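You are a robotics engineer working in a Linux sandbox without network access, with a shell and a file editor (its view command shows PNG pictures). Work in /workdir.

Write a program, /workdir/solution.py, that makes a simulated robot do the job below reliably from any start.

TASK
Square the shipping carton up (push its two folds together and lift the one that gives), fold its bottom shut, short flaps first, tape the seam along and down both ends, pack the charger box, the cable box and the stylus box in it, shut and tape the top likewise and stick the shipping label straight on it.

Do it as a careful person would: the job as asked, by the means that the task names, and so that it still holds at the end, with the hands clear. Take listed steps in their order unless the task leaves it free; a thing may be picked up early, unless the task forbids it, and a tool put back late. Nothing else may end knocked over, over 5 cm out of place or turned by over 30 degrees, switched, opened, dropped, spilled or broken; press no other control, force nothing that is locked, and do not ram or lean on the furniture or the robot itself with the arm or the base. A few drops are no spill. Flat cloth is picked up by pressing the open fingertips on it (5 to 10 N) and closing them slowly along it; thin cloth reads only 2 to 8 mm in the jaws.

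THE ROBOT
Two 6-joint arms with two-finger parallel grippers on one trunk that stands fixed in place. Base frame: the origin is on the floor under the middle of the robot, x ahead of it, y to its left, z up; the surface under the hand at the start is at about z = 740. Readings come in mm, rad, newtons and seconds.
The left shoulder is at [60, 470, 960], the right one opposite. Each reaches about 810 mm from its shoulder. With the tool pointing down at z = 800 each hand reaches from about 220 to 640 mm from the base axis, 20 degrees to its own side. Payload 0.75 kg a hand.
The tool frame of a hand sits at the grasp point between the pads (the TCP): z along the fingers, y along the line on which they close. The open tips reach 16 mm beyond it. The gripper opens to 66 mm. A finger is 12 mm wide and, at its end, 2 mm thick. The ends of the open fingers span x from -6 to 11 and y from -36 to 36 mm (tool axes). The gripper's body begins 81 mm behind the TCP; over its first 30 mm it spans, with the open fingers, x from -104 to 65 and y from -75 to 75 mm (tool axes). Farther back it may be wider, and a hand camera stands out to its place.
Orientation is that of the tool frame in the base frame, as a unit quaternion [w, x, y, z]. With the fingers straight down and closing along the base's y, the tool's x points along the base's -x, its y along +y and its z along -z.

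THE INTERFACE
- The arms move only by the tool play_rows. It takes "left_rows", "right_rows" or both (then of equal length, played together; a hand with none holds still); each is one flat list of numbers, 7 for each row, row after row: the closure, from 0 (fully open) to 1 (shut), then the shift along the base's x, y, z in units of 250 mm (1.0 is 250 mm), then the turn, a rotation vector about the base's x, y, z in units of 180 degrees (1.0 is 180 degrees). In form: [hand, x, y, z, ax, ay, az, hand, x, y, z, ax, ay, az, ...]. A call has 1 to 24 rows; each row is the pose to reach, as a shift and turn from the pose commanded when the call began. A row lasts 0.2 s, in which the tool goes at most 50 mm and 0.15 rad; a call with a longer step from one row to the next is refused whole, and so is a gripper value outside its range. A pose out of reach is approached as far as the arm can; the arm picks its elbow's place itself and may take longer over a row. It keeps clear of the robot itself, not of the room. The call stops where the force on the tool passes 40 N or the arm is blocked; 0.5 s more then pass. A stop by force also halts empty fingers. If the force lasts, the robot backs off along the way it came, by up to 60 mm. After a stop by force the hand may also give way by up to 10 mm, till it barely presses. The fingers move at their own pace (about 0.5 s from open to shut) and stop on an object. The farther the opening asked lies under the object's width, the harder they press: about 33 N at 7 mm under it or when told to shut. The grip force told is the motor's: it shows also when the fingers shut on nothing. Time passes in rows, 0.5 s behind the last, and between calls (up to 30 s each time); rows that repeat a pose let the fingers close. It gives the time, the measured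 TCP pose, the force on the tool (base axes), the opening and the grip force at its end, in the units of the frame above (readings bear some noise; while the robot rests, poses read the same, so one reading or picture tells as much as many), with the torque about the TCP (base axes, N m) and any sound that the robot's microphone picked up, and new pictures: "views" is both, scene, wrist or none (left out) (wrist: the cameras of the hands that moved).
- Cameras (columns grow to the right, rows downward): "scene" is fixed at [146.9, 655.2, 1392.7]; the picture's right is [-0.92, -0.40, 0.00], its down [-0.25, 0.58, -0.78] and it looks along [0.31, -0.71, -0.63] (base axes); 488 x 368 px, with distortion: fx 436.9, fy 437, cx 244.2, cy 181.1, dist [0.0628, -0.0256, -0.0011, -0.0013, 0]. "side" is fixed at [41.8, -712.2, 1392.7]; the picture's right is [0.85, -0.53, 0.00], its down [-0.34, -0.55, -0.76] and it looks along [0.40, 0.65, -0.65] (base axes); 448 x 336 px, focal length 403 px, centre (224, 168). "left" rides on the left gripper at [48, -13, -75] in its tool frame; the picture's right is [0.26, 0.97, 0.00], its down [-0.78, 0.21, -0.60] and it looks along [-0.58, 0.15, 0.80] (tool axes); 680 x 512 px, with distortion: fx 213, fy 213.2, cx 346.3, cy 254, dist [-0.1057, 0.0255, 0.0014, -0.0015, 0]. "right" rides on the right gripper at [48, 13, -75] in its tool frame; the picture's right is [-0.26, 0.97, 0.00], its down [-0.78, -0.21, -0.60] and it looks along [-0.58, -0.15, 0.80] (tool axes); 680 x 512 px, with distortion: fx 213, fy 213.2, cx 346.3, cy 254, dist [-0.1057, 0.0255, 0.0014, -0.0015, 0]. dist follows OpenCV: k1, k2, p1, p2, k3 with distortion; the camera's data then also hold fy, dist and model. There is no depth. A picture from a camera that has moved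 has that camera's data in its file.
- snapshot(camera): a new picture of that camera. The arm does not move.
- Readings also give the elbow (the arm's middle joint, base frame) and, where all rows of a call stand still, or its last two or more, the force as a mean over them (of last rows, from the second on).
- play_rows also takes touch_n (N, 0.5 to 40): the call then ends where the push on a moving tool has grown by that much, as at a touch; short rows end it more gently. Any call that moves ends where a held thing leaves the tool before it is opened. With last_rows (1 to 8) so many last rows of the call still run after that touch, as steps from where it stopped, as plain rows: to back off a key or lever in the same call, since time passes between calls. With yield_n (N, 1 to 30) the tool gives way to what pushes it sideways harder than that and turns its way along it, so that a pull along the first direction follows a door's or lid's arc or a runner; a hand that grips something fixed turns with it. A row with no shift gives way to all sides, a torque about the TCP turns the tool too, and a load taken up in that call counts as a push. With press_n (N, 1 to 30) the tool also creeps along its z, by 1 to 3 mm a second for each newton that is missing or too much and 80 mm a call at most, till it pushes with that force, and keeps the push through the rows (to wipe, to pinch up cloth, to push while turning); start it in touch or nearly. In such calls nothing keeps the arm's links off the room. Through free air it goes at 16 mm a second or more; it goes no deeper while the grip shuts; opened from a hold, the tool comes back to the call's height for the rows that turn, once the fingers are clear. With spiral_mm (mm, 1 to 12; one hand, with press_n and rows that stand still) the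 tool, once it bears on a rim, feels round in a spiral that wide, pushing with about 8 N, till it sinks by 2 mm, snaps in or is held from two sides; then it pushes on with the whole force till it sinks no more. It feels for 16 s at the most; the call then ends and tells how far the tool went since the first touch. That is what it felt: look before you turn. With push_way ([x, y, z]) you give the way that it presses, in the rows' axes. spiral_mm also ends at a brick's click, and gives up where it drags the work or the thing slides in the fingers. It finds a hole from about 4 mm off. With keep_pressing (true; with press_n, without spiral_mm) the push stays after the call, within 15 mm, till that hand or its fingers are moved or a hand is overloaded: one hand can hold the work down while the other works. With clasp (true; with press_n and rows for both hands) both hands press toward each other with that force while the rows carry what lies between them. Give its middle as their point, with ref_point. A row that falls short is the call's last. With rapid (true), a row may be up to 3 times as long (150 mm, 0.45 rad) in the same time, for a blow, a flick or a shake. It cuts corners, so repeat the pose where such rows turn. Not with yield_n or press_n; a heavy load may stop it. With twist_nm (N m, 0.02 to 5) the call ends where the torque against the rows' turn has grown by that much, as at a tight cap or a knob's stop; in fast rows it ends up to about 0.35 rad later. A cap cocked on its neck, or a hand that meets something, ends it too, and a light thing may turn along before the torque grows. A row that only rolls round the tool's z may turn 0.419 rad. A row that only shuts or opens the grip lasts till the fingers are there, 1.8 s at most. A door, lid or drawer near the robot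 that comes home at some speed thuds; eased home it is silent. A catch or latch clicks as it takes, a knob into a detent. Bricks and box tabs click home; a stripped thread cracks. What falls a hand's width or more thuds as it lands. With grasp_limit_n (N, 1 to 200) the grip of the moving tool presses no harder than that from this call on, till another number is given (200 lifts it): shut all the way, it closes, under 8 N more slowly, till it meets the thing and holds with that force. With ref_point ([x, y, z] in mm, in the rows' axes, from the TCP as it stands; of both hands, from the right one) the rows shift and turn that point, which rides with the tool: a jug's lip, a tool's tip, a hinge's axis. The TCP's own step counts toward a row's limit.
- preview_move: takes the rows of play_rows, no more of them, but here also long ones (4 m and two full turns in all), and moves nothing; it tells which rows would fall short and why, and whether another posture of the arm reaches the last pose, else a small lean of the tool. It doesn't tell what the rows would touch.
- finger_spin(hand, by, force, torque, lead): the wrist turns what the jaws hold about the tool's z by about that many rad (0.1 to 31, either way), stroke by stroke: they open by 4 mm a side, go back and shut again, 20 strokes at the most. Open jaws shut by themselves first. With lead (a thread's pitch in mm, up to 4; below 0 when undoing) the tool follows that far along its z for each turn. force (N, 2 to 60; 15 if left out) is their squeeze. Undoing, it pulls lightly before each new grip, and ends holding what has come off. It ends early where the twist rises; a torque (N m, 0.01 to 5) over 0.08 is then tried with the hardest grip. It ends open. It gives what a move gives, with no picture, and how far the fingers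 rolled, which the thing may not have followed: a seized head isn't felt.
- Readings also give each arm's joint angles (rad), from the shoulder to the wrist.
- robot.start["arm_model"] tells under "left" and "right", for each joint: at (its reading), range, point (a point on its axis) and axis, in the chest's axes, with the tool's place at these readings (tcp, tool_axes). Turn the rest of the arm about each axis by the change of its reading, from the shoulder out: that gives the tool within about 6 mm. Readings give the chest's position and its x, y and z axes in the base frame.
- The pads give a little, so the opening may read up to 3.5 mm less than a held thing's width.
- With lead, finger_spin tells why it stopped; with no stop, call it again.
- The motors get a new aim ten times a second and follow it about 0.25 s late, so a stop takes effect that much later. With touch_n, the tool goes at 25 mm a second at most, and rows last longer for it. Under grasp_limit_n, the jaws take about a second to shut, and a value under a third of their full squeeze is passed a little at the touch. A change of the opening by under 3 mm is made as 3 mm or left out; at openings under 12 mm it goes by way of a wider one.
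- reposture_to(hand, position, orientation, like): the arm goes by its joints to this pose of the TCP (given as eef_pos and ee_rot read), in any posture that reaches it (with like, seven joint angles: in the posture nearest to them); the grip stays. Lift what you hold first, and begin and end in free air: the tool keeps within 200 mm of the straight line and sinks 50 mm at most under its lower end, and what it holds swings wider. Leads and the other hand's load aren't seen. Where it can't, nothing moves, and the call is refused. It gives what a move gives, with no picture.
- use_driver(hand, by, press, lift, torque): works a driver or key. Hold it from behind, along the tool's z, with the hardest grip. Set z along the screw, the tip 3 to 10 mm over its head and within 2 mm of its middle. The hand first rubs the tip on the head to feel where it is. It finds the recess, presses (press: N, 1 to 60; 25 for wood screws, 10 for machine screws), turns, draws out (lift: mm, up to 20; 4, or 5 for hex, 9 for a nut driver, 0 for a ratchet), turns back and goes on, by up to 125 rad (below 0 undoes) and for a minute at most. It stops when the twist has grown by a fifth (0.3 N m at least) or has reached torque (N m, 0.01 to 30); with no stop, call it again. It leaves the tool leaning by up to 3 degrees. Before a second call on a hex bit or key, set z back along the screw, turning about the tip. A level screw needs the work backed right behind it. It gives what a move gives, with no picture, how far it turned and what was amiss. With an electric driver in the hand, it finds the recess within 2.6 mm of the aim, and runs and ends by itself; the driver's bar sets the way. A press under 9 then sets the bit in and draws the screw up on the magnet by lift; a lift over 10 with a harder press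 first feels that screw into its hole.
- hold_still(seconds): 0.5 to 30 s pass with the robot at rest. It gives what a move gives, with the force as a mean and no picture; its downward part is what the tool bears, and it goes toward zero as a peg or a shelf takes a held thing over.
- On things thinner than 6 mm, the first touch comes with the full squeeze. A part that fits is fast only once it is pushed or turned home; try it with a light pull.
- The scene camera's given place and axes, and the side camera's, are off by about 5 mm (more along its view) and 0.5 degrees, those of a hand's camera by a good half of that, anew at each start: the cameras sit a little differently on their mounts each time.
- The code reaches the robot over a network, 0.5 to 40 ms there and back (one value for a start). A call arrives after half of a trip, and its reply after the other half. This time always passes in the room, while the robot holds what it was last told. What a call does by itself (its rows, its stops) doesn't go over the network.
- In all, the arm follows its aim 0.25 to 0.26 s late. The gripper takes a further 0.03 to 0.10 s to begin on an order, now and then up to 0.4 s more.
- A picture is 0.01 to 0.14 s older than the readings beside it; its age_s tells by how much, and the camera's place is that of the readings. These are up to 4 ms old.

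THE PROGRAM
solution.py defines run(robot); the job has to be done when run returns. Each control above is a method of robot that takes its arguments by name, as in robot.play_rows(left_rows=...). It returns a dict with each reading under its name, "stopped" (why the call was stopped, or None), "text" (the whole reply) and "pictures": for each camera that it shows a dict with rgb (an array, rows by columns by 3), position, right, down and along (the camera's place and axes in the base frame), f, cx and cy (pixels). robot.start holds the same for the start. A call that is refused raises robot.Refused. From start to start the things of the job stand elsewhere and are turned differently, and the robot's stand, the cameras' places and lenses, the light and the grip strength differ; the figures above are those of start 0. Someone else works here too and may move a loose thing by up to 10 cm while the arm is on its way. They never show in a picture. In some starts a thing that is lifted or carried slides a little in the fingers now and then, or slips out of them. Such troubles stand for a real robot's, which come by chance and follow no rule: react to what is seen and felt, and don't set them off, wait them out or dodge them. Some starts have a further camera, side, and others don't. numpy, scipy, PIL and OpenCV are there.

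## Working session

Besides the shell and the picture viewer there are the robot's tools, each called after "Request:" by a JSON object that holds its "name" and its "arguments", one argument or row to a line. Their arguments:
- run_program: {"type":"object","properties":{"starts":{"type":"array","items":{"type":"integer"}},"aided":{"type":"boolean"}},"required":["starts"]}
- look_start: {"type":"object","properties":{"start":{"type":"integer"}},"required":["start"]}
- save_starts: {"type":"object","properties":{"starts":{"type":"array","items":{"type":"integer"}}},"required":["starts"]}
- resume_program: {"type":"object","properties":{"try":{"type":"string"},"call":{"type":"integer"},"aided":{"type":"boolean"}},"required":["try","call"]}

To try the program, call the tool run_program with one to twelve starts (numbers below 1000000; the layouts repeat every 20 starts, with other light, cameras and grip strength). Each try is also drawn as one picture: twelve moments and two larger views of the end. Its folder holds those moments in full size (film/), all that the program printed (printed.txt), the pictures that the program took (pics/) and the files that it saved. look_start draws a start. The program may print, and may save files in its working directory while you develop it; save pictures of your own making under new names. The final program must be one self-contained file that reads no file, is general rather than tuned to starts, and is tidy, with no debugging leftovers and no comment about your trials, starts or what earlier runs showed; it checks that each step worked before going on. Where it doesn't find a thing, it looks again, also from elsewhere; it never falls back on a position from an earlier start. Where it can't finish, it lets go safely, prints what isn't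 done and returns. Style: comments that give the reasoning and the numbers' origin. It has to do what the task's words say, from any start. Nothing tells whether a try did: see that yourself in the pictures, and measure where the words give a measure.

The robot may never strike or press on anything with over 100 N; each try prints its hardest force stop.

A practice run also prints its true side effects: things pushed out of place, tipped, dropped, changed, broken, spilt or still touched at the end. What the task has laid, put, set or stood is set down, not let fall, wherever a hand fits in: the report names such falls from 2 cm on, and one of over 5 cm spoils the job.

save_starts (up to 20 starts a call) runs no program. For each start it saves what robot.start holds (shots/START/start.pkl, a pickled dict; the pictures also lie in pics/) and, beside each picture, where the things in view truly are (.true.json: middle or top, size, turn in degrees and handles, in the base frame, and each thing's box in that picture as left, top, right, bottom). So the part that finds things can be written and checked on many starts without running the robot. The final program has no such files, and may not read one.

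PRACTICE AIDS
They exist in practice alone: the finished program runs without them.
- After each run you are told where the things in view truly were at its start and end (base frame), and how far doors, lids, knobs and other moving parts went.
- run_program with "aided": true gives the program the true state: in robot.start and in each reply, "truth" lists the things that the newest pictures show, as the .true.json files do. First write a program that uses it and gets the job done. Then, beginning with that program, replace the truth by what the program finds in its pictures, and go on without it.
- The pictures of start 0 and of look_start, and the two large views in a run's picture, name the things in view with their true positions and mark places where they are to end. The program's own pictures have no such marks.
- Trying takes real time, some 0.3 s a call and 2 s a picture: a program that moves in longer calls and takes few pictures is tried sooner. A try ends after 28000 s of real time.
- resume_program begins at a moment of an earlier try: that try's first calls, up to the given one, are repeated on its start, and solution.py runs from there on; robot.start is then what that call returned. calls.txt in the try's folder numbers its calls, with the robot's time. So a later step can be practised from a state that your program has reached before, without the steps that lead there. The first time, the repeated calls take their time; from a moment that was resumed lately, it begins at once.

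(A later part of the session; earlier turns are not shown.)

Request:
{"name": "run_program", "arguments": {
  "starts": [405,406,407,409,410,412,418]
}}

```text
start 405: the program ran to its end; ended at 1676 s after 949 calls; force stops 0; side effects: none; picture: runs/118_start405/film.png
truly, at the start (base frame, mm): shipping carton middle [434.0, -181.0, 742.0], turned -67.0 degrees; charger box middle [431.0, 33.0, 758.0], turned 176.0 degrees; shipping carton inside top [393.0, -198.0, 818.0], turned -67.0 degrees; cable box middle [444.0, 169.0, 752.0], turned 11.0 degrees; stylus box middle [314.0, 58.0, 751.0], turned -107.0 degrees; shipping label middle [597.0, 64.0, 815.0], turned -62.0 degrees; shipping carton back bottom flap middle [410.0, -353.0, 751.0], turned to 0.0 degrees (shut 90.0, open 0.0); shipping carton back wall middle [492.0, -319.0, 751.0], turned to 178.0 degrees (shut 90.0, open 0.0); shipping carton right bottom flap middle [427.0, -384.0, 744.0], turned to -0.0 degrees (shut 90.0, open 0.0); shipping carton front bottom flap middle [352.0, -215.0, 742.0], turned to 0.0 degrees (shut 90.0, open 0.0); shipping carton right wall middle [506.0, -351.0, 744.0], turned to 2.0 degrees (shut 90.0, open 0.0); shipping carton left bottom flap middle [342.0, -181.0, 748.0], turned to 0.0 degrees (shut 90.0, open 0.0); shipping carton left wall middle [420.0, -148.0, 748.0], turned to 2.0 degrees (shut 90.0, open 0.0); shipping carton back top flap middle [574.0, -284.0, 751.0], turned to 0.0 degrees (shut 90.0, open 0.0); shipping carton front top flap middle [516.0, -146.0, 742.0], turned to 0.0 degrees (shut 90.0, open 0.0); shipping carton left top flap middle [499.0, -115.0, 748.0], turned to 0.0 degrees (shut 90.0, open 0.0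)
truly, at the end (base frame, mm): shipping carton middle [458.0, -196.0, 792.0], turned -82.0 degrees; shipping label middle [350.0, -213.0, 845.0], turned -172.0 degrees; shipping carton right top flap middle [392.0, -280.0, 838.0], turned to 92.0 degrees (shut 90.0, open 0.0); shipping carton back top flap middle [344.0, -213.0, 843.0], turned to 90.4 degrees (shut 90.0, open 0.0); shipping carton right wall middle [397.0, -318.0, 792.0], turned to 89.5 degrees (shut 90.0, open 0.0); shipping carton front top flap middle [421.0, -201.0, 843.0], turned to 90.4 degrees (shut 90.0, open 0.0); shipping carton back wall middle [306.0, -218.0, 792.0], turned to 90.5 degrees (shut 90.0, open 0.0); shipping carton left top flap middle [373.0, -134.0, 838.0], turned to 91.7 degrees (shut 90.0, open 0.0); red tape gun middle [420.0, -556.0, 769.0], turned 7.0 degrees; shipping carton left wall middle [367.0, -96.0, 792.0], turned to 89.5 degrees (shut 90.0, open 0.0)
truly, parts that move: shipping carton back bottom flap turns from 90 (shut) to 0 (open) degrees: 0 at the start, -1.8 to 90.7 on the way, 90.2 at the end; shipping carton back wall turns from 90 (shut) to 0 (open) degrees: 178 at the start, 45 to 178 on the way, 90.5 at the end; shipping carton right bottom flap turns from 90 (shut) to 0 (open) degrees: -0 at the start, -0 to 158.8 on the way, 89.7 at the end; shipping carton front bottom flap turns from 90 (shut) to 0 (open) degrees: 0 at the start, 0 to 90.7 on the way, 90.2 at the end; shipping carton right wall turns from 90 (shut) to 0 (open) degrees: 2 at the start, 2 to 135 on the way, 89.5 at the end; shipping carton left bottom flap turns from 90 (shut) to 0 (open) degrees: 0 at the start, 0 to 155.4 on the way, 89.8 at the end; shipping carton left wall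 turns from 90 (shut) to 0 (open) degrees: 2 at the start, 2 to 135 on the way, 89.5 at the end; shipping carton back top flap turns from 90 (shut) to 0 (open) degrees: 0 at the start, -50 to 90.4 on the way, 90.4 at the end
The carton is packed, taped and labelled.

start 406: the program ran to its end; ended at 1754 s after 1017 calls; force stops 0; side effects: none; picture: runs/118_start406/film.png
truly, at the start (base frame, mm): charger box middle [461.0, -119.0, 758.0], turned -162.0 degrees; shipping carton inside top [430.0, -275.0, 818.0], turned -90.0 degrees; cable box middle [495.0, 139.0, 752.0], turned 20.0 degrees; stylus box middle [425.0, 32.0, 751.0], turned 161.0 degrees; shipping label middle [585.0, -5.0, 815.0], turned -90.0 degrees; shipping carton left bottom flap middle [390.0, -240.0, 748.0], turned to 0.0 degrees (shut 90.0, open 0.0); shipping carton front bottom flap middle [386.0, -275.0, 742.0], turned to 0.0 degrees (shut 90.0, open 0.0); shipping carton left wall middle [475.0, -240.0, 748.0], turned to 2.0 degrees (shut 90.0, open 0.0); shipping carton back bottom flap middle [386.0, -425.0, 751.0], turned to 0.0 degrees (shut 90.0, open 0.0); shipping carton back wall middle [475.0, -425.0, 751.0], turned to 178.0 degrees (shut 90.0, open 0.0); shipping carton right bottom flap middle [390.0, -460.0, 744.0], turned to -0.0 degrees (shut 90.0, open 0.0); shipping carton left top flap middle [560.0, -240.0, 748.0], turned to 0.0 degrees (shut 90.0, open 0.0); shipping carton right wall middle [475.0, -460.0, 744.0], turned to 2.0 degrees (shut 90.0, open 0.0); shipping carton front top flap middle [564.0, -275.0, 742.0], turned to 0.0 degrees (shut 90.0, open 0.0); shipping carton back top flap middle [564.0, -425.0, 751.0], turned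 to 0.0 degrees (shut 90.0, open 0.0); shipping carton right top flap middle [560.0, -460.0, 744.0], turned to -0.0 degrees (shut 90.0, open 0.0)
truly, at the end (base frame, mm): shipping carton middle [456.0, -203.0, 792.0], turned -80.0 degrees; shipping label middle [346.0, -216.0, 845.0], turned -173.0 degrees; shipping carton right top flap middle [392.0, -291.0, 839.0], turned to 90.2 degrees (shut 90.0, open 0.0); shipping carton back top flap middle [343.0, -226.0, 843.0], turned to 90.3 degrees (shut 90.0, open 0.0); shipping carton front top flap middle [418.0, -210.0, 843.0], turned to 90.3 degrees (shut 90.0, open 0.0); shipping carton right wall middle [399.0, -328.0, 792.0], turned to 88.6 degrees (shut 90.0, open 0.0); shipping carton back wall middle [305.0, -232.0, 792.0], turned to 91.4 degrees (shut 90.0, open 0.0); shipping carton left top flap middle [369.0, -145.0, 839.0], turned to 90.7 degrees (shut 90.0, open 0.0); shipping carton left wall middle [362.0, -108.0, 792.0], turned to 88.6 degrees (shut 90.0, open 0.0)
truly, parts that move: shipping carton left bottom flap turns from 90 (shut) to 0 (open) degrees: 0 at the start, 0 to 152.8 on the way, 89.8 at the end; shipping carton front bottom flap turns from 90 (shut) to 0 (open) degrees: 0 at the start, 0 to 90.5 on the way, 90.1 at the end; shipping carton left wall turns from 90 (shut) to 0 (open) degrees: 2 at the start, 2 to 135 on the way, 88.6 at the end; shipping carton back bottom flap turns from 90 (shut) to 0 (open) degrees: 0 at the start, -1.9 to 90.5 on the way, 90.1 at the end; shipping carton back wall turns from 90 (shut) to 0 (open) degrees: 178 at the start, 45 to 178 on the way, 91.4 at the end; shipping carton right bottom flap turns from 90 (shut) to 0 (open) degrees: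 -0 at the start, -0 to 154.5 on the way, 89.8 at the end; shipping carton left top flap turns from 90 (shut) to 0 (open) degrees: 0 at the start, 0 to 150 on the way, 90.7 at the end; shipping carton right wall turns from 90 (shut) to 0 (open) degrees: 2 at the start, 2 to 135 on the way, 88.6 at the end
The carton is packed, taped and labelled.

start 407: the program ran to its end; ended at 1774 s after 915 calls; force stops 0; side effects: none; picture: runs/118_start407/film.png
truly, at the start (base frame, mm): shipping carton middle [408.0, -272.0, 742.0], turned -75.0 degrees; charger box middle [394.0, -89.0, 758.0], turned -90.0 degrees; shipping carton inside top [365.0, -283.0, 818.0], turned -75.0 degrees; cable box middle [328.0, 116.0, 752.0], turned 4.0 degrees; stylus box middle [291.0, 17.0, 751.0], turned -175.0 degrees; shipping label middle [488.0, -11.0, 815.0], turned -98.0 degrees; label feeder middle [514.0, -15.0, 777.0], turned -98.0 degrees; shipping carton back bottom flap middle [361.0, -439.0, 751.0], turned to 0.0 degrees (shut 90.0, open 0.0); shipping carton back wall middle [446.0, -416.0, 751.0], turned to 178.0 degrees (shut 90.0, open 0.0); shipping carton front bottom flap middle [322.0, -295.0, 742.0], turned to 0.0 degrees (shut 90.0, open 0.0); shipping carton left bottom flap middle [316.0, -260.0, 748.0], turned to 0.0 degrees (shut 90.0, open 0.0); shipping carton left wall middle [399.0, -238.0, 748.0], turned to 2.0 degrees (shut 90.0, open 0.0); shipping carton back top flap middle [532.0, -393.0, 751.0], turned to 0.0 degrees (shut 90.0, open 0.0); shipping carton left top flap middle [481.0, -216.0, 748.0], turned to 0.0 degrees (shut 90.0, open 0.0); shipping carton front top flap middle [493.0, -249.0, 742.0], turned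 to 0.0 degrees (shut 90.0, open 0.0); red tape gun middle [422.0, -658.0, 769.0], turned -8.0 degrees
truly, at the end (base frame, mm): shipping carton middle [310.0, -233.0, 792.0], turned 101.0 degrees; charger box middle [310.0, 31.0, 758.0], turned -133.0 degrees; shipping carton inside top [385.0, -219.0, 748.0], turned 101.0 degrees; cable box middle [412.0, -214.0, 759.0], turned -79.0 degrees; stylus box middle [355.0, -229.0, 758.0], turned 100.0 degrees; shipping label middle [488.0, -11.0, 815.0], turned -98.0 degrees; shipping carton left top flap middle [402.0, -312.0, 874.0], turned to 23.6 degrees (shut 90.0, open 0.0); shipping carton front top flap middle [294.0, -236.0, 878.0], turned to -24.4 degrees (shut 90.0, open 0.0); shipping carton back top flap middle [471.0, -199.0, 880.0], turned to -17.3 degrees (shut 90.0, open 0.0); shipping carton left wall middle [406.0, -327.0, 792.0], turned to 88.4 degrees (shut 90.0, open 0.0); shipping carton right top flap middle [364.0, -107.0, 877.0], turned to -0.2 degrees (shut 90.0, open 0.0); shipping carton left bottom flap middle [398.0, -289.0, 746.0], turned to 89.9 degrees (shut 90.0, open 0.0); shipping carton back wall middle [460.0, -201.0, 792.0], turned to 91.6 degrees (shut 90.0, open 0.0); shipping carton front bottom flap middle [347.0, -226.0, 742.0], turned to 90.3 degrees (shut 90.0, open 0.0); shipping carton back bottom flap middle [423.0, -208.0, 742.0], turned to 90.3 degrees (shut 90.0, open 0.0); shipping carton right wall middle [365.0, -107.0, 792.0], turned to 88.4 degrees (shut 90.0, open 0.0)
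truly, parts that move: shipping carton back bottom flap turns from 90 (shut) to 0 (open) degrees: 0 at the start, -1.9 to 90.5 on the way, 90.3 at the end; shipping carton back wall turns from 90 (shut) to 0 (open) degrees: 178 at the start, 45 to 178 on the way, 91.6 at the end; shipping carton front bottom flap turns from 90 (shut) to 0 (open) degrees: 0 at the start, 0 to 90.5 on the way, 90.3 at the end; shipping carton left bottom flap turns from 90 (shut) to 0 (open) degrees: 0 at the start, 0 to 155.1 on the way, 89.9 at the end; shipping carton left wall turns from 90 (shut) to 0 (open) degrees: 2 at the start, 2 to 135 on the way, 88.4 at the end; shipping carton back top flap turns from 90 (shut) to 0 (open) degrees: 0 at the start, -44.5 to 5.5 on the way, -17.3 at the end; shipping carton left top flap turns from 90 (shut) to 0 (open) degrees: 0 at the start, 0 to 48.6 on the way, 23.6 at the end; shipping carton front top flap turns from 90 (shut) to 0 (open) degrees: 0 at the start, -49.6 to 3.7 on the way, -24.4 at the end
Trouble with packing: no hand can bring the charger box.
Trouble with packing: no hand can bring the charger box.
Trouble with packing: no hand can bring the charger box.
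Trouble with packing: no hand can bring the charger box.
Trouble with packing: no hand can bring the charger box.
Trouble with packing: no hand can bring the charger box.
Trouble with packing: no hand can bring the charger box.
Not done: packing, folding the top shut, taping the top, labelling.

start 409: the program ran to its end; ended at 1951 s after 1064 calls; force stops 1, the hardest at 40 N; side effects: none; picture: runs/118_start409/film.png
truly, at the start (base frame, mm): shipping carton middle [344.0, -239.0, 742.0], turned -96.0 degrees; charger box middle [281.0, -63.0, 758.0], turned -86.0 degrees; shipping carton inside top [299.0, -235.0, 818.0], turned -96.0 degrees; cable box middle [536.0, -109.0, 752.0], turned -172.0 degrees; stylus box middle [287.0, 109.0, 751.0], turned 143.0 degrees; shipping label middle [423.0, 35.0, 815.0], turned -84.0 degrees; leaflet middle [635.0, -385.0, 873.0], turned -94.0 degrees; shipping carton back top flap middle [417.0, -397.0, 751.0], turned to 0.0 degrees (shut 90.0, open 0.0); shipping carton right top flap middle [410.0, -431.0, 744.0], turned to -0.0 degrees (shut 90.0, open 0.0); shipping carton back wall middle [329.0, -388.0, 751.0], turned to 178.0 degrees (shut 90.0, open 0.0); label feeder middle [449.0, 38.0, 777.0], turned -84.0 degrees; shipping carton right wall middle [326.0, -423.0, 744.0], turned to 2.0 degrees (shut 90.0, open 0.0); shipping carton front top flap middle [432.0, -248.0, 742.0], turned to 0.0 degrees (shut 90.0, open 0.0); shipping carton left top flap middle [432.0, -212.0, 748.0], turned to 0.0 degrees (shut 90.0, open 0.0); shipping carton back bottom flap middle [241.0, -379.0, 751.0], turned to 0.0 degrees (shut 90.0, open 0.0); shipping carton right bottom flap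 middle [241.0, -415.0, 744.0], turned to -0.0 degrees (shut 90.0, open 0.0)
truly, at the end (base frame, mm): shipping carton middle [453.0, -193.0, 792.0], turned -80.0 degrees; shipping label middle [345.0, -211.0, 845.0], turned -170.0 degrees; shipping carton right top flap middle [389.0, -281.0, 838.0], turned to 91.6 degrees (shut 90.0, open 0.0); shipping carton back top flap middle [340.0, -218.0, 843.0], turned to 90.4 degrees (shut 90.0, open 0.0); shipping carton right wall middle [397.0, -319.0, 792.0], turned to 87.8 degrees (shut 90.0, open 0.0); shipping carton front top flap middle [415.0, -199.0, 843.0], turned to 90.3 degrees (shut 90.0, open 0.0); shipping carton back wall middle [303.0, -225.0, 792.0], turned to 92.2 degrees (shut 90.0, open 0.0); shipping carton left top flap middle [367.0, -136.0, 839.0], turned to 90.7 degrees (shut 90.0, open 0.0); leaflet middle [635.0, -385.0, 873.0], turned -94.0 degrees; shipping carton left wall middle [359.0, -99.0, 792.0], turned to 87.8 degrees (shut 90.0, open 0.0); red tape gun middle [330.0, -643.0, 769.0], turned 10.0 degrees
truly, parts that move: shipping carton back top flap turns from 90 (shut) to 0 (open) degrees: 0 at the start, -51.3 to 90.4 on the way, 90.4 at the end; shipping carton right top flap turns from 90 (shut) to 0 (open) degrees: -0 at the start, -0.7 to 151.6 on the way, 91.6 at the end; shipping carton back wall turns from 90 (shut) to 0 (open) degrees: 178 at the start, 45 to 178 on the way, 92.2 at the end; shipping carton right wall turns from 90 (shut) to 0 (open) degrees: 2 at the start, 2 to 135 on the way, 87.8 at the end; shipping carton front top flap turns from 90 (shut) to 0 (open) degrees: 0 at the start, -42.4 to 90.4 on the way, 90.3 at the end; shipping carton left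 top flap turns from 90 (shut) to 0 (open) degrees: 0 at the start, 0 to 151.2 on the way, 90.7 at the end; shipping carton back bottom flap turns from 90 (shut) to 0 (open) degrees: 0 at the start, -1.9 to 90.5 on the way, 90.1 at the end; shipping carton right bottom flap turns from 90 (shut) to 0 (open) degrees: -0 at the start, -0 to 157.8 on the way, 89.8 at the end
The carton is packed, taped and labelled.

start 410: the program ran to its end; ended at 2053 s after 1202 calls; force stops 0; side effects: none; picture: runs/118_start410/film.png
truly, at the start (base frame, mm): shipping carton middle [421.0, -165.0, 742.0], turned -53.0 degrees; charger box middle [355.0, 132.0, 758.0], turned 119.0 degrees; shipping carton inside top [385.0, -191.0, 818.0], turned -53.0 degrees; cable box middle [607.0, -70.0, 752.0], turned -26.0 degrees; stylus box middle [341.0, 28.0, 751.0], turned -165.0 degrees; shipping label middle [562.0, 54.0, 815.0], turned -85.0 degrees; shipping carton left top flap middle [468.0, -86.0, 748.0], turned to 0.0 degrees (shut 90.0, open 0.0); label feeder middle [587.0, 57.0, 777.0], turned -85.0 degrees; shipping carton left bottom flap middle [332.0, -187.0, 748.0], turned to 0.0 degrees (shut 90.0, open 0.0); shipping carton front bottom flap middle [350.0, -218.0, 742.0], turned to 0.0 degrees (shut 90.0, open 0.0); shipping carton left wall middle [400.0, -136.0, 748.0], turned to 2.0 degrees (shut 90.0, open 0.0); shipping carton back bottom flap middle [439.0, -338.0, 751.0], turned to 0.0 degrees (shut 90.0, open 0.0); shipping carton front top flap middle [492.0, -112.0, 742.0], turned to 0.0 degrees (shut 90.0, open 0.0); shipping carton back wall middle [510.0, -285.0, 751.0], turned to 178.0 degrees (shut 90.0, open 0.0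); shipping carton right bottom flap middle [463.0, -364.0, 744.0], turned to -0.0 degrees (shut 90.0, open 0.0); shipping carton back top flap middle [582.0, -232.0, 751.0], turned to 0.0 degrees (shut 90.0, open 0.0)
truly, at the end (base frame, mm): shipping carton middle [445.0, -200.0, 792.0], turned -82.0 degrees; shipping label middle [336.0, -217.0, 845.0], turned -172.0 degrees; shipping carton right top flap middle [379.0, -288.0, 838.0], turned to 91.3 degrees (shut 90.0, open 0.0); shipping carton back top flap middle [332.0, -224.0, 843.0], turned to 90.3 degrees (shut 90.0, open 0.0); shipping carton right wall middle [386.0, -325.0, 792.0], turned to 87.4 degrees (shut 90.0, open 0.0); shipping carton front top flap middle [407.0, -206.0, 843.0], turned to 90.3 degrees (shut 90.0, open 0.0); shipping carton back wall middle [294.0, -229.0, 792.0], turned to 92.6 degrees (shut 90.0, open 0.0); shipping carton left top flap middle [360.0, -142.0, 838.0], turned to 91.4 degrees (shut 90.0, open 0.0); shipping carton left wall middle [353.0, -104.0, 792.0], turned to 87.4 degrees (shut 90.0, open 0.0)
truly, parts that move: shipping carton left top flap turns from 90 (shut) to 0 (open) degrees: 0 at the start, 0 to 151.2 on the way, 91.4 at the end; shipping carton left bottom flap turns from 90 (shut) to 0 (open) degrees: 0 at the start, 0 to 154.9 on the way, 89.7 at the end; shipping carton front bottom flap turns from 90 (shut) to 0 (open) degrees: 0 at the start, 0 to 90.4 on the way, 90 at the end; shipping carton left wall turns from 90 (shut) to 0 (open) degrees: 2 at the start, 2 to 133.5 on the way, 87.4 at the end; shipping carton back bottom flap turns from 90 (shut) to 0 (open) degrees: 0 at the start, -1.9 to 90.4 on the way, 90.1 at the end;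 shipping carton front top flap turns from 90 (shut) to 0 (open) degrees: 0 at the start, -43.5 to 90.4 on the way, 90.3 at the end; shipping carton back wall turns from 90 (shut) to 0 (open) degrees: 178 at the start, 46.5 to 178 on the way, 92.6 at the end; shipping carton right bottom flap turns from 90 (shut) to 0 (open) degrees: -0 at the start, -0 to 154.2 on the way, 89.8 at the end
The carton is packed, taped and labelled.

start 412: the program ran to its end; ended at 1863 s after 1080 calls; force stops 0; side effects: none; picture: runs/118_start412/film.png
truly, at the start (base frame, mm): charger box middle [434.0, -39.0, 758.0], turned -106.0 degrees; shipping carton inside top [411.0, -250.0, 818.0], turned -100.0 degrees; cable box middle [408.0, 142.0, 752.0], turned 100.0 degrees; stylus box middle [320.0, 25.0, 751.0], turned -88.0 degrees; shipping label middle [535.0, 45.0, 815.0], turned -90.0 degrees; shipping carton back wall middle [428.0, -406.0, 751.0], turned to 178.0 degrees (shut 90.0, open 0.0); shipping carton back top flap middle [515.0, -422.0, 751.0], turned to 0.0 degrees (shut 90.0, open 0.0); shipping carton right wall middle [421.0, -441.0, 744.0], turned to 2.0 degrees (shut 90.0, open 0.0); shipping carton back bottom flap middle [340.0, -390.0, 751.0], turned to 0.0 degrees (shut 90.0, open 0.0); shipping carton right top flap middle [505.0, -456.0, 744.0], turned to -0.0 degrees (shut 90.0, open 0.0); shipping carton right bottom flap middle [338.0, -425.0, 744.0], turned to -0.0 degrees (shut 90.0, open 0.0); shipping carton left wall middle [461.0, -224.0, 748.0], turned to 2.0 degrees (shut 90.0, open 0.0); shipping carton front top flap middle [542.0, -274.0, 742.0], turned to 0.0 degrees (shut 90.0, open 0.0); shipping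 carton front bottom flap middle [367.0, -242.0, 742.0], turned to 0.0 degrees (shut 90.0, open 0.0); shipping carton left top flap middle [544.0, -239.0, 748.0], turned to 0.0 degrees (shut 90.0, open 0.0); shipping carton left bottom flap middle [377.0, -209.0, 748.0], turned to 0.0 degrees (shut 90.0, open 0.0)
truly, at the end (base frame, mm): shipping carton middle [461.0, -194.0, 792.0], turned -82.0 degrees; shipping label middle [355.0, -208.0, 845.0], turned -172.0 degrees; shipping carton right top flap middle [394.0, -280.0, 839.0], turned to 90.1 degrees (shut 90.0, open 0.0); shipping carton back top flap middle [348.0, -215.0, 843.0], turned to 90.3 degrees (shut 90.0, open 0.0); shipping carton right wall middle [401.0, -318.0, 792.0], turned to 87.6 degrees (shut 90.0, open 0.0); shipping carton front top flap middle [423.0, -199.0, 843.0], turned to 90.3 degrees (shut 90.0, open 0.0); shipping carton back wall middle [310.0, -221.0, 792.0], turned to 92.4 degrees (shut 90.0, open 0.0); shipping carton left top flap middle [377.0, -134.0, 839.0], turned to 90.7 degrees (shut 90.0, open 0.0); shipping carton left wall middle [370.0, -96.0, 792.0], turned to 87.6 degrees (shut 90.0, open 0.0)
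truly, parts that move: shipping carton back wall turns from 90 (shut) to 0 (open) degrees: 178 at the start, 45.9 to 178 on the way, 92.4 at the end; shipping carton back top flap turns from 90 (shut) to 0 (open) degrees: 0 at the start, -42.7 to 90.3 on the way, 90.3 at the end; shipping carton right wall turns from 90 (shut) to 0 (open) degrees: 2 at the start, 2 to 134.1 on the way, 87.6 at the end; shipping carton back bottom flap turns from 90 (shut) to 0 (open) degrees: 0 at the start, -1.8 to 90.4 on the way, 90.1 at the end; shipping carton right top flap turns from 90 (shut) to 0 (open) degrees: -0 at the start, -0 to 148.8 on the way, 90.1 at the end; shipping carton right bottom flap turns from 90 (shut) to 0 (open) degrees: -0 at the start, -0 to 155 on the way, 89.8 at the end; shipping carton left wall turns from 90 (shut) to 0 (open) degrees: 2 at the start, 2 to 134.1 on the way, 87.6 at the end; shipping carton front top flap turns from 90 (shut) to 0 (open) degrees: 0 at the start, -47.9 to 90.4 on the way, 90.3 at the end
The carton is packed, taped and labelled.

start 418: the program ran to its end; ended at 1734 s after 1005 calls; force stops 0; side effects: none; picture: runs/118_start418/film.png
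truly, at the start (base frame, mm): charger box middle [477.0, -3.0, 758.0], turned -59.0 degrees; shipping carton inside top [430.0, -175.0, 818.0], turned -90.0 degrees; cable box middle [455.0, 112.0, 752.0], turned 122.0 degrees; stylus box middle [370.0, 75.0, 751.0], turned -88.0 degrees; shipping label middle [585.0, 95.0, 815.0], turned -90.0 degrees; shipping carton front bottom flap middle [386.0, -175.0, 742.0], turned to 0.0 degrees (shut 90.0, open 0.0); shipping carton left bottom flap middle [390.0, -140.0, 748.0], turned to 0.0 degrees (shut 90.0, open 0.0); shipping carton back bottom flap middle [386.0, -325.0, 751.0], turned to 0.0 degrees (shut 90.0, open 0.0); shipping carton left wall middle [475.0, -140.0, 748.0], turned to 2.0 degrees (shut 90.0, open 0.0); shipping carton back wall middle [475.0, -325.0, 751.0], turned to 178.0 degrees (shut 90.0, open 0.0); shipping carton left top flap middle [560.0, -140.0, 748.0], turned to 0.0 degrees (shut 90.0, open 0.0); shipping carton front top flap middle [564.0, -175.0, 742.0], turned to 0.0 degrees (shut 90.0, open 0.0); shipping carton back top flap middle [564.0, -325.0, 751.0], turned to 0.0 degrees (shut 90.0, open 0.0); label feeder middle [611.0, 95.0, 777.0], turned -90.0 degrees
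truly, at the end (base frame, mm): shipping carton middle [468.0, -198.0, 792.0], turned -82.0 degrees; shipping label middle [359.0, -217.0, 845.0], turned -172.0 degrees; shipping carton right top flap middle [401.0, -286.0, 839.0], turned to 90.7 degrees (shut 90.0, open 0.0); shipping carton back top flap middle [354.0, -221.0, 843.0], turned to 90.3 degrees (shut 90.0, open 0.0); shipping carton right wall middle [408.0, -323.0, 792.0], turned to 87.5 degrees (shut 90.0, open 0.0); shipping carton front top flap middle [430.0, -204.0, 843.0], turned to 90.3 degrees (shut 90.0, open 0.0); shipping carton back wall middle [317.0, -227.0, 792.0], turned to 92.5 degrees (shut 90.0, open 0.0); shipping carton left top flap middle [383.0, -139.0, 839.0], turned to 90.8 degrees (shut 90.0, open 0.0); shipping carton left wall middle [376.0, -102.0, 792.0], turned to 87.5 degrees (shut 90.0, open 0.0)
truly, parts that move: shipping carton front bottom flap turns from 90 (shut) to 0 (open) degrees: 0 at the start, 0 to 90.4 on the way, 90.1 at the end; shipping carton left bottom flap turns from 90 (shut) to 0 (open) degrees: 0 at the start, 0 to 152.6 on the way, 89.7 at the end; shipping carton back bottom flap turns from 90 (shut) to 0 (open) degrees: 0 at the start, -1.8 to 90.4 on the way, 90.1 at the end; shipping carton left wall turns from 90 (shut) to 0 (open) degrees: 2 at the start, 2 to 133 on the way, 87.5 at the end; shipping carton back wall turns from 90 (shut) to 0 (open) degrees: 178 at the start, 47 to 178 on the way, 92.5 at the end; shipping carton left top flap turns from 90 (shut) to 0 (open) degrees: 0 at the start, 0 to 150.3 on the way, 90.8 at the end; shipping carton front top flap turns from 90 (shut) to 0 (open) degrees: 0 at the start, -42.3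 to 90.4 on the way, 90.3 at the end; shipping carton back top flap turns from 90 (shut) to 0 (open) degrees: 0 at the start, -49.6 to 90.4 on the way, 90.3 at the end
The carton is packed, taped and labelled.
```

```bash
cd /workdir; python3 sheet.py v/a.png runs/118_start405 runs/118_start406 runs/118_start409; python3 sheet.py v/b.png runs/118_start410 runs/118_start412 runs/118_start418; cat src/60_boxes.py
```

```text
# ------------------------------------------------------------------ the boxes

CONTACT = (2, 0, 12)        # the fingers toe in, so they hold at this point of the tool frame
GENTLE, FIRM = 12, 200      # grip limits in N: for the light boxes, and none


def grasp_on(box, tilt, side):
    """The tool in the box's frame: from above across its width, the tips 13 mm down its sides."""
    return shift(0, 0, box.size[2] / 2 - 9) @ turn(EY, tilt) @ aim((0, 0, 0), -EZ, side * EY) @ pose(-vec(*CONTACT))


def holds_at(job, hand, box, frames, height=70, askew=(0,)):
    """For each grasp how well the hand can take the box, or leave it, at one of these frames: {(tilt, side):
    (merit, joint angles above it, the frame, the opening)}. Jaws that close askew turn the box their way."""
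    rig, found = job.rig, {}
    for tilt, side, frame, yaw in itertools.product((0, 10, -10, 20, -20, 30, -30, 45, -45), (1, -1), frames, askew):
        frame, opening = frame @ turn(EZ, yaw), min(box.size[1] + 16 + abs(yaw), 66)
        tool = frame @ grasp_on(box, tilt, side)
        run = [moved(tool, height * EZ), tool]
        merit, q, room = rig.rate(hand, run, (box.name, "arm"), opening - 9 * (height > 70), 9)
        merit -= 0.05 * abs(tilt)
        if room > -3 and merit > found.get((tilt, side), (-np.inf,))[0]:
            # Card gives way to a finger that grazes it, but the feeder does not.
            if room > 6 or rig.rate(hand, run, rig.things.keys() - {"feeder"} | {"arm"}, opening)[2] > 6:
                found[tilt, side] = merit, q, frame, opening
    return found


def pickups(job, hand, box):
    return holds_at(job, hand, box, [box.frame]) or holds_at(job, hand, box, [box.frame], askew=(25, -25))


def poke(job, name, points, headings):
    """Lead a shut fingertip through these points. Gives the hand that did, or None if neither gets at them."""
    rig = job.rig
    runs = [[tipped(p, heading, dip, roll) for p in [points[0] + 55 * EZ, *points, points[-1] + 55 * EZ]]
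            for heading in headings for dip in (55, 75) for roll in (0, 90, 180, -90)]
    gap_, hand = max((rig.best(hand, runs, (name, "table", "arm"), 0)[2], hand) for hand in HANDS)
    if gap_ < 0:
        return None
    park(rig, HANDS[hand == "left"])
    rig.grip({hand: 0}, grasp_limit_n=FIRM)
    rig.move({hand: runs[rig.approach(hand, runs, (name, "table"))][1:]}, 50)
    rig.grip({hand: 66})
    return hand


def topple(job, name, top, way):
    """Push over a thing that has come to stand on its edge: this way, or the other if it has more room to fall."""
    def crowding(way):
        ball = np.r_[(top + 75 * way)[:2], TABLE + 30, 55]
        return -min(clearance(ball[None], job.rig.blocks((name, "table"))), ball[0] - job.front - 20, 0)

    if not any(poke(job, name, [top - 45 * w, top + 30 * w], np.degrees(np.arctan2(w[1], w[0])) + np.arange(-90, 91, 45))
               for w in sorted((way, -way), key=crowding)):
        raise Failed("no hand gets at the %s" % name)


def nudge(job, box):
    """Slide a box that no hand can carry 40 mm toward the open middle of the table, with a fingertip pressed on
    its top. False if it lies there already, or no hand gets at it."""
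    to_middle = vec(job.front + 110, 30, box.frame[2, 3]) - box.frame[:3, 3]

    def merit(way):
        balls = np.vstack([box.balls(moved(box.frame, s * way + z * EZ)) for s in (0.5, 1) for z in (0, 60)])
        return min(clearance(balls, job.rig.blocks((box.name, "table"))), 8) - 0.3 * np.linalg.norm(to_middle - way)

    way = max((at(turn(EZ, yaw), 40 * EX) for yaw in range(0, 360, 30)), key=merit)
    # Behind the middle the tip does not roll the box over; 7 mm of overlap make about 5 N.
    tip = at(box.frame, (0, 0, box.size[2] / 2 - 7)) - way / 6
    if np.linalg.norm(to_middle) < 25 or not (hand := poke(job, box.name, [tip, tip + way], range(0, 360, 45))):
        return False
    job.put(box, moved(box.frame, way))
    if not sight_box(job, hand, box):
        find_box(job, box)
    return True


def free_spots(job, box, keep_out, near):
    """Places on the table for the box, those nearest to a point first. The fingers need 18 mm beside it,
    and 32 mm to be sure of missing a higher neighbour."""
    things, rated = job.rig.blocks((box.name, "table")), []
    for x, y, yaw in itertools.product(range(220, 600, 20), range(-160, 440, 20), (0, 45, 90, 135)):
        spot = flat_pose(x, y, yaw, TABLE + box.size[2] / 2)
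        balls = box.balls(spot)
        to_edge = min(balls[:, 0].min() - job.front, job.left_edge - balls[:, 1].max()) - box.size[1] / 2
        if to_edge > 10 and clearance(balls, things + keep_out) > 18:
            rated.append((np.linalg.norm(near - (x, y)) + 6 * max(32 - clearance(balls, things), 0), spot))
    return [spot for _, spot in sorted(rated, key=lambda r: r[0])]


def carry(job, hand, box, starts, ends):
    """Take the box and set it down, by the best grasp that both ends allow; False if there is none.
    If the box has moved or gets lost, it is looked for anew."""
    rig, arm = job.rig, job.rig.arms[hand]
    if not starts.keys() & ends.keys():
        return False
    way = max(starts.keys() & ends.keys(), key=lambda k: starts[k][0] + ends[k][0] - 2 * np.abs(starts[k][1] - ends[k][1]).sum())
    (_, above, seen, opening), (_, over, end, _), grasp, planned = starts[way], ends[way], grasp_on(box, *way), box.frame
    print('   carry',hand,box.name,way,round(yaw_of(inv(planned)@seen)),'merits %.0f %.0f'%(starts[way][0],ends[way][0]),end[:2,3].round())
    park(rig, HANDS[hand == "left"])
    rig.grip({hand: 66}, grasp_limit_n=FIRM)
    rig.travel(hand, above)
    # The second look comes at the last moment, with the fingertips just over the box.
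    for height in (27, 0):
        seen_again = sight_box(job, hand, box)
        # A camera that sees only one end of the box may misplace it by 20 mm along its length.
        off = inv(planned) @ box.frame
        if not seen_again or np.any(np.abs([*off[:2, 3], yaw_of(off)]) > (25, 15, 12)):
            return lost(job, hand, box)
        arm.opening = opening
        rig.move({hand: moved(box.frame @ inv(planned) @ seen @ grasp, height * EZ)}, 60, rest=3)
        if height:
            rig.settle(hand)
    rig.grip({hand: 0}, grasp_limit_n=GENTLE)
    del rig.things[box.name]
    arm.load = box.balls(inv(grasp))
    taken = arm.goal
    try:
        rig.move({hand: moved(taken, 70 * EZ)})
        rig.travel(hand, over)
        rig.move({hand: moved(end @ grasp, 25 * EZ)})
        rig.settle(hand)
    except Failed:
        # Empty fingers take a second to shut.
        rig.grip({hand: 0}, rest=6)
        if arm.width > 12:
            rig.travel(hand, above)
            end, over = taken @ inv(grasp), above
    if arm.width < 12:
        job.put(box, box.frame)
        return lost(job, hand, box)
    rig.line({hand: end @ grasp}, 50)
    rig.grip({hand: min(arm.width + 8, 66)}, grasp_limit_n=FIRM)
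    arm.load = NO_LOAD
    job.put(box, flat_pose(*end[:2, 3], yaw_of(end), end[2, 3]))
    rig.move({hand: arm.true(over)})
    if job.carton and np.all(np.abs(at(inv(job.carton.frame), end[:3, 3])) < (WIDE / 2, LONG / 2, TOP)):
        find_box(job, box)
    return True


def lost(job, hand, box):
    arm = job.rig.arms[hand]
    arm.load = NO_LOAD
    job.rig.grip({hand: 66}, grasp_limit_n=FIRM)
    job.rig.move({hand: moved(arm.goal, max(TABLE + 85 - arm.goal[2, 3], 0) * EZ)})
    find_box(job, box)
    return True


def put_aside(job, hand, box, keep_out, near, suits):
    """Carry the box to a free spot near a point that suits what comes next; False if that cannot be done."""
    starts = pickups(job, hand, box)
    spots = free_spots(job, box, keep_out, near)[:250] if starts else []
    return any(carry(job, hand, box, starts, holds_at(job, hand, box, [spot, spot @ turn(EZ, 180)]))
               for spot in spots if suits(spot))


def clear_away(job, keep_out):
    """Move the boxes that lie in the zones of the work to the left part of the table; the right hand brings to the
    middle those that the left one does not reach. Later the carton would bar the way to them."""
    for _ in range(12):
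        in_way = [box for box in job.boxes.values()
                  if clearance(box.balls(box.frame), keep_out) < 0 or not pickups(job, "left", box)]
        in_way.sort(key=lambda box: -box.frame[1, 3])
        if not (any(put_aside(job, "left", box, keep_out, vec(job.front + 120, 260), lambda spot: True) for box in in_way)
                or any(put_aside(job, "right", box, [], vec(job.front + 80, 0), lambda spot: holds_at(job, "left", box, [spot]))
                       for box in in_way if not pickups(job, "left", box))
                or any(nudge(job, box) for box in in_way)):
            return


def packed_frames(job, box):
    """Where a box is let go. The stylus and cable boxes lie side by side and the charger box across both, which
    leaves the short flaps room to swing. Off the middle the hand leans, to keep its body between the flaps."""
    floor = job.carton.frame @ shift(0, 0, -RIM[LEFT] + 4 + box.size[2] / 2)
    if box.name == "charger box":
        return [floor @ shift(0, 0, job.boxes["cable box"].size[2]) @ turn(EZ, yaw) for yaw in (0, 180)]
    side = -1 if box.name == "stylus box" else 1
    return [floor @ shift(26 * side, 0, box.size[1] / 2 * np.sin(np.radians(lean)))
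            @ turn(EY, -side * lean) @ turn(EZ, yaw) for lean in (8, 13) for yaw in (90, -90)]


def pack(job):
    """Only the right hand reaches into the carton; the left one brings it the boxes that lie too far."""
    for box in job.boxes.values():
        for _ in range(8):
            if box.packed:
                break
            # On its end it would be too tall for the flaps.
            if box.size[2] > 60:
                topple(job, box.name, at(box.frame, (0, 0, box.size[2] / 2 - 12)), box.frame[:3, 1])
                find_box(job, box)
                continue
            park(job.rig, "left")
            sight_carton(job, ["right"])
            if astray(job):
                true_up(job)
                continue
            inside = holds_at(job, "right", box, packed_frames(job, box), 200)
            if not (carry(job, "right", box, pickups(job, "right", box), inside) or any(
                    put_aside(job, hand, box, [], vec(job.front + 80, 0),
                              lambda spot: holds_at(job, "right", box, [spot]).keys() & inside.keys()) for hand in HANDS)
                    or nudge(job, box)):
                raise Failed("no hand can bring the %s" % box.name)
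        else:
            raise Failed("the %s is not packed" % box.name)
    sight_carton(job)
```

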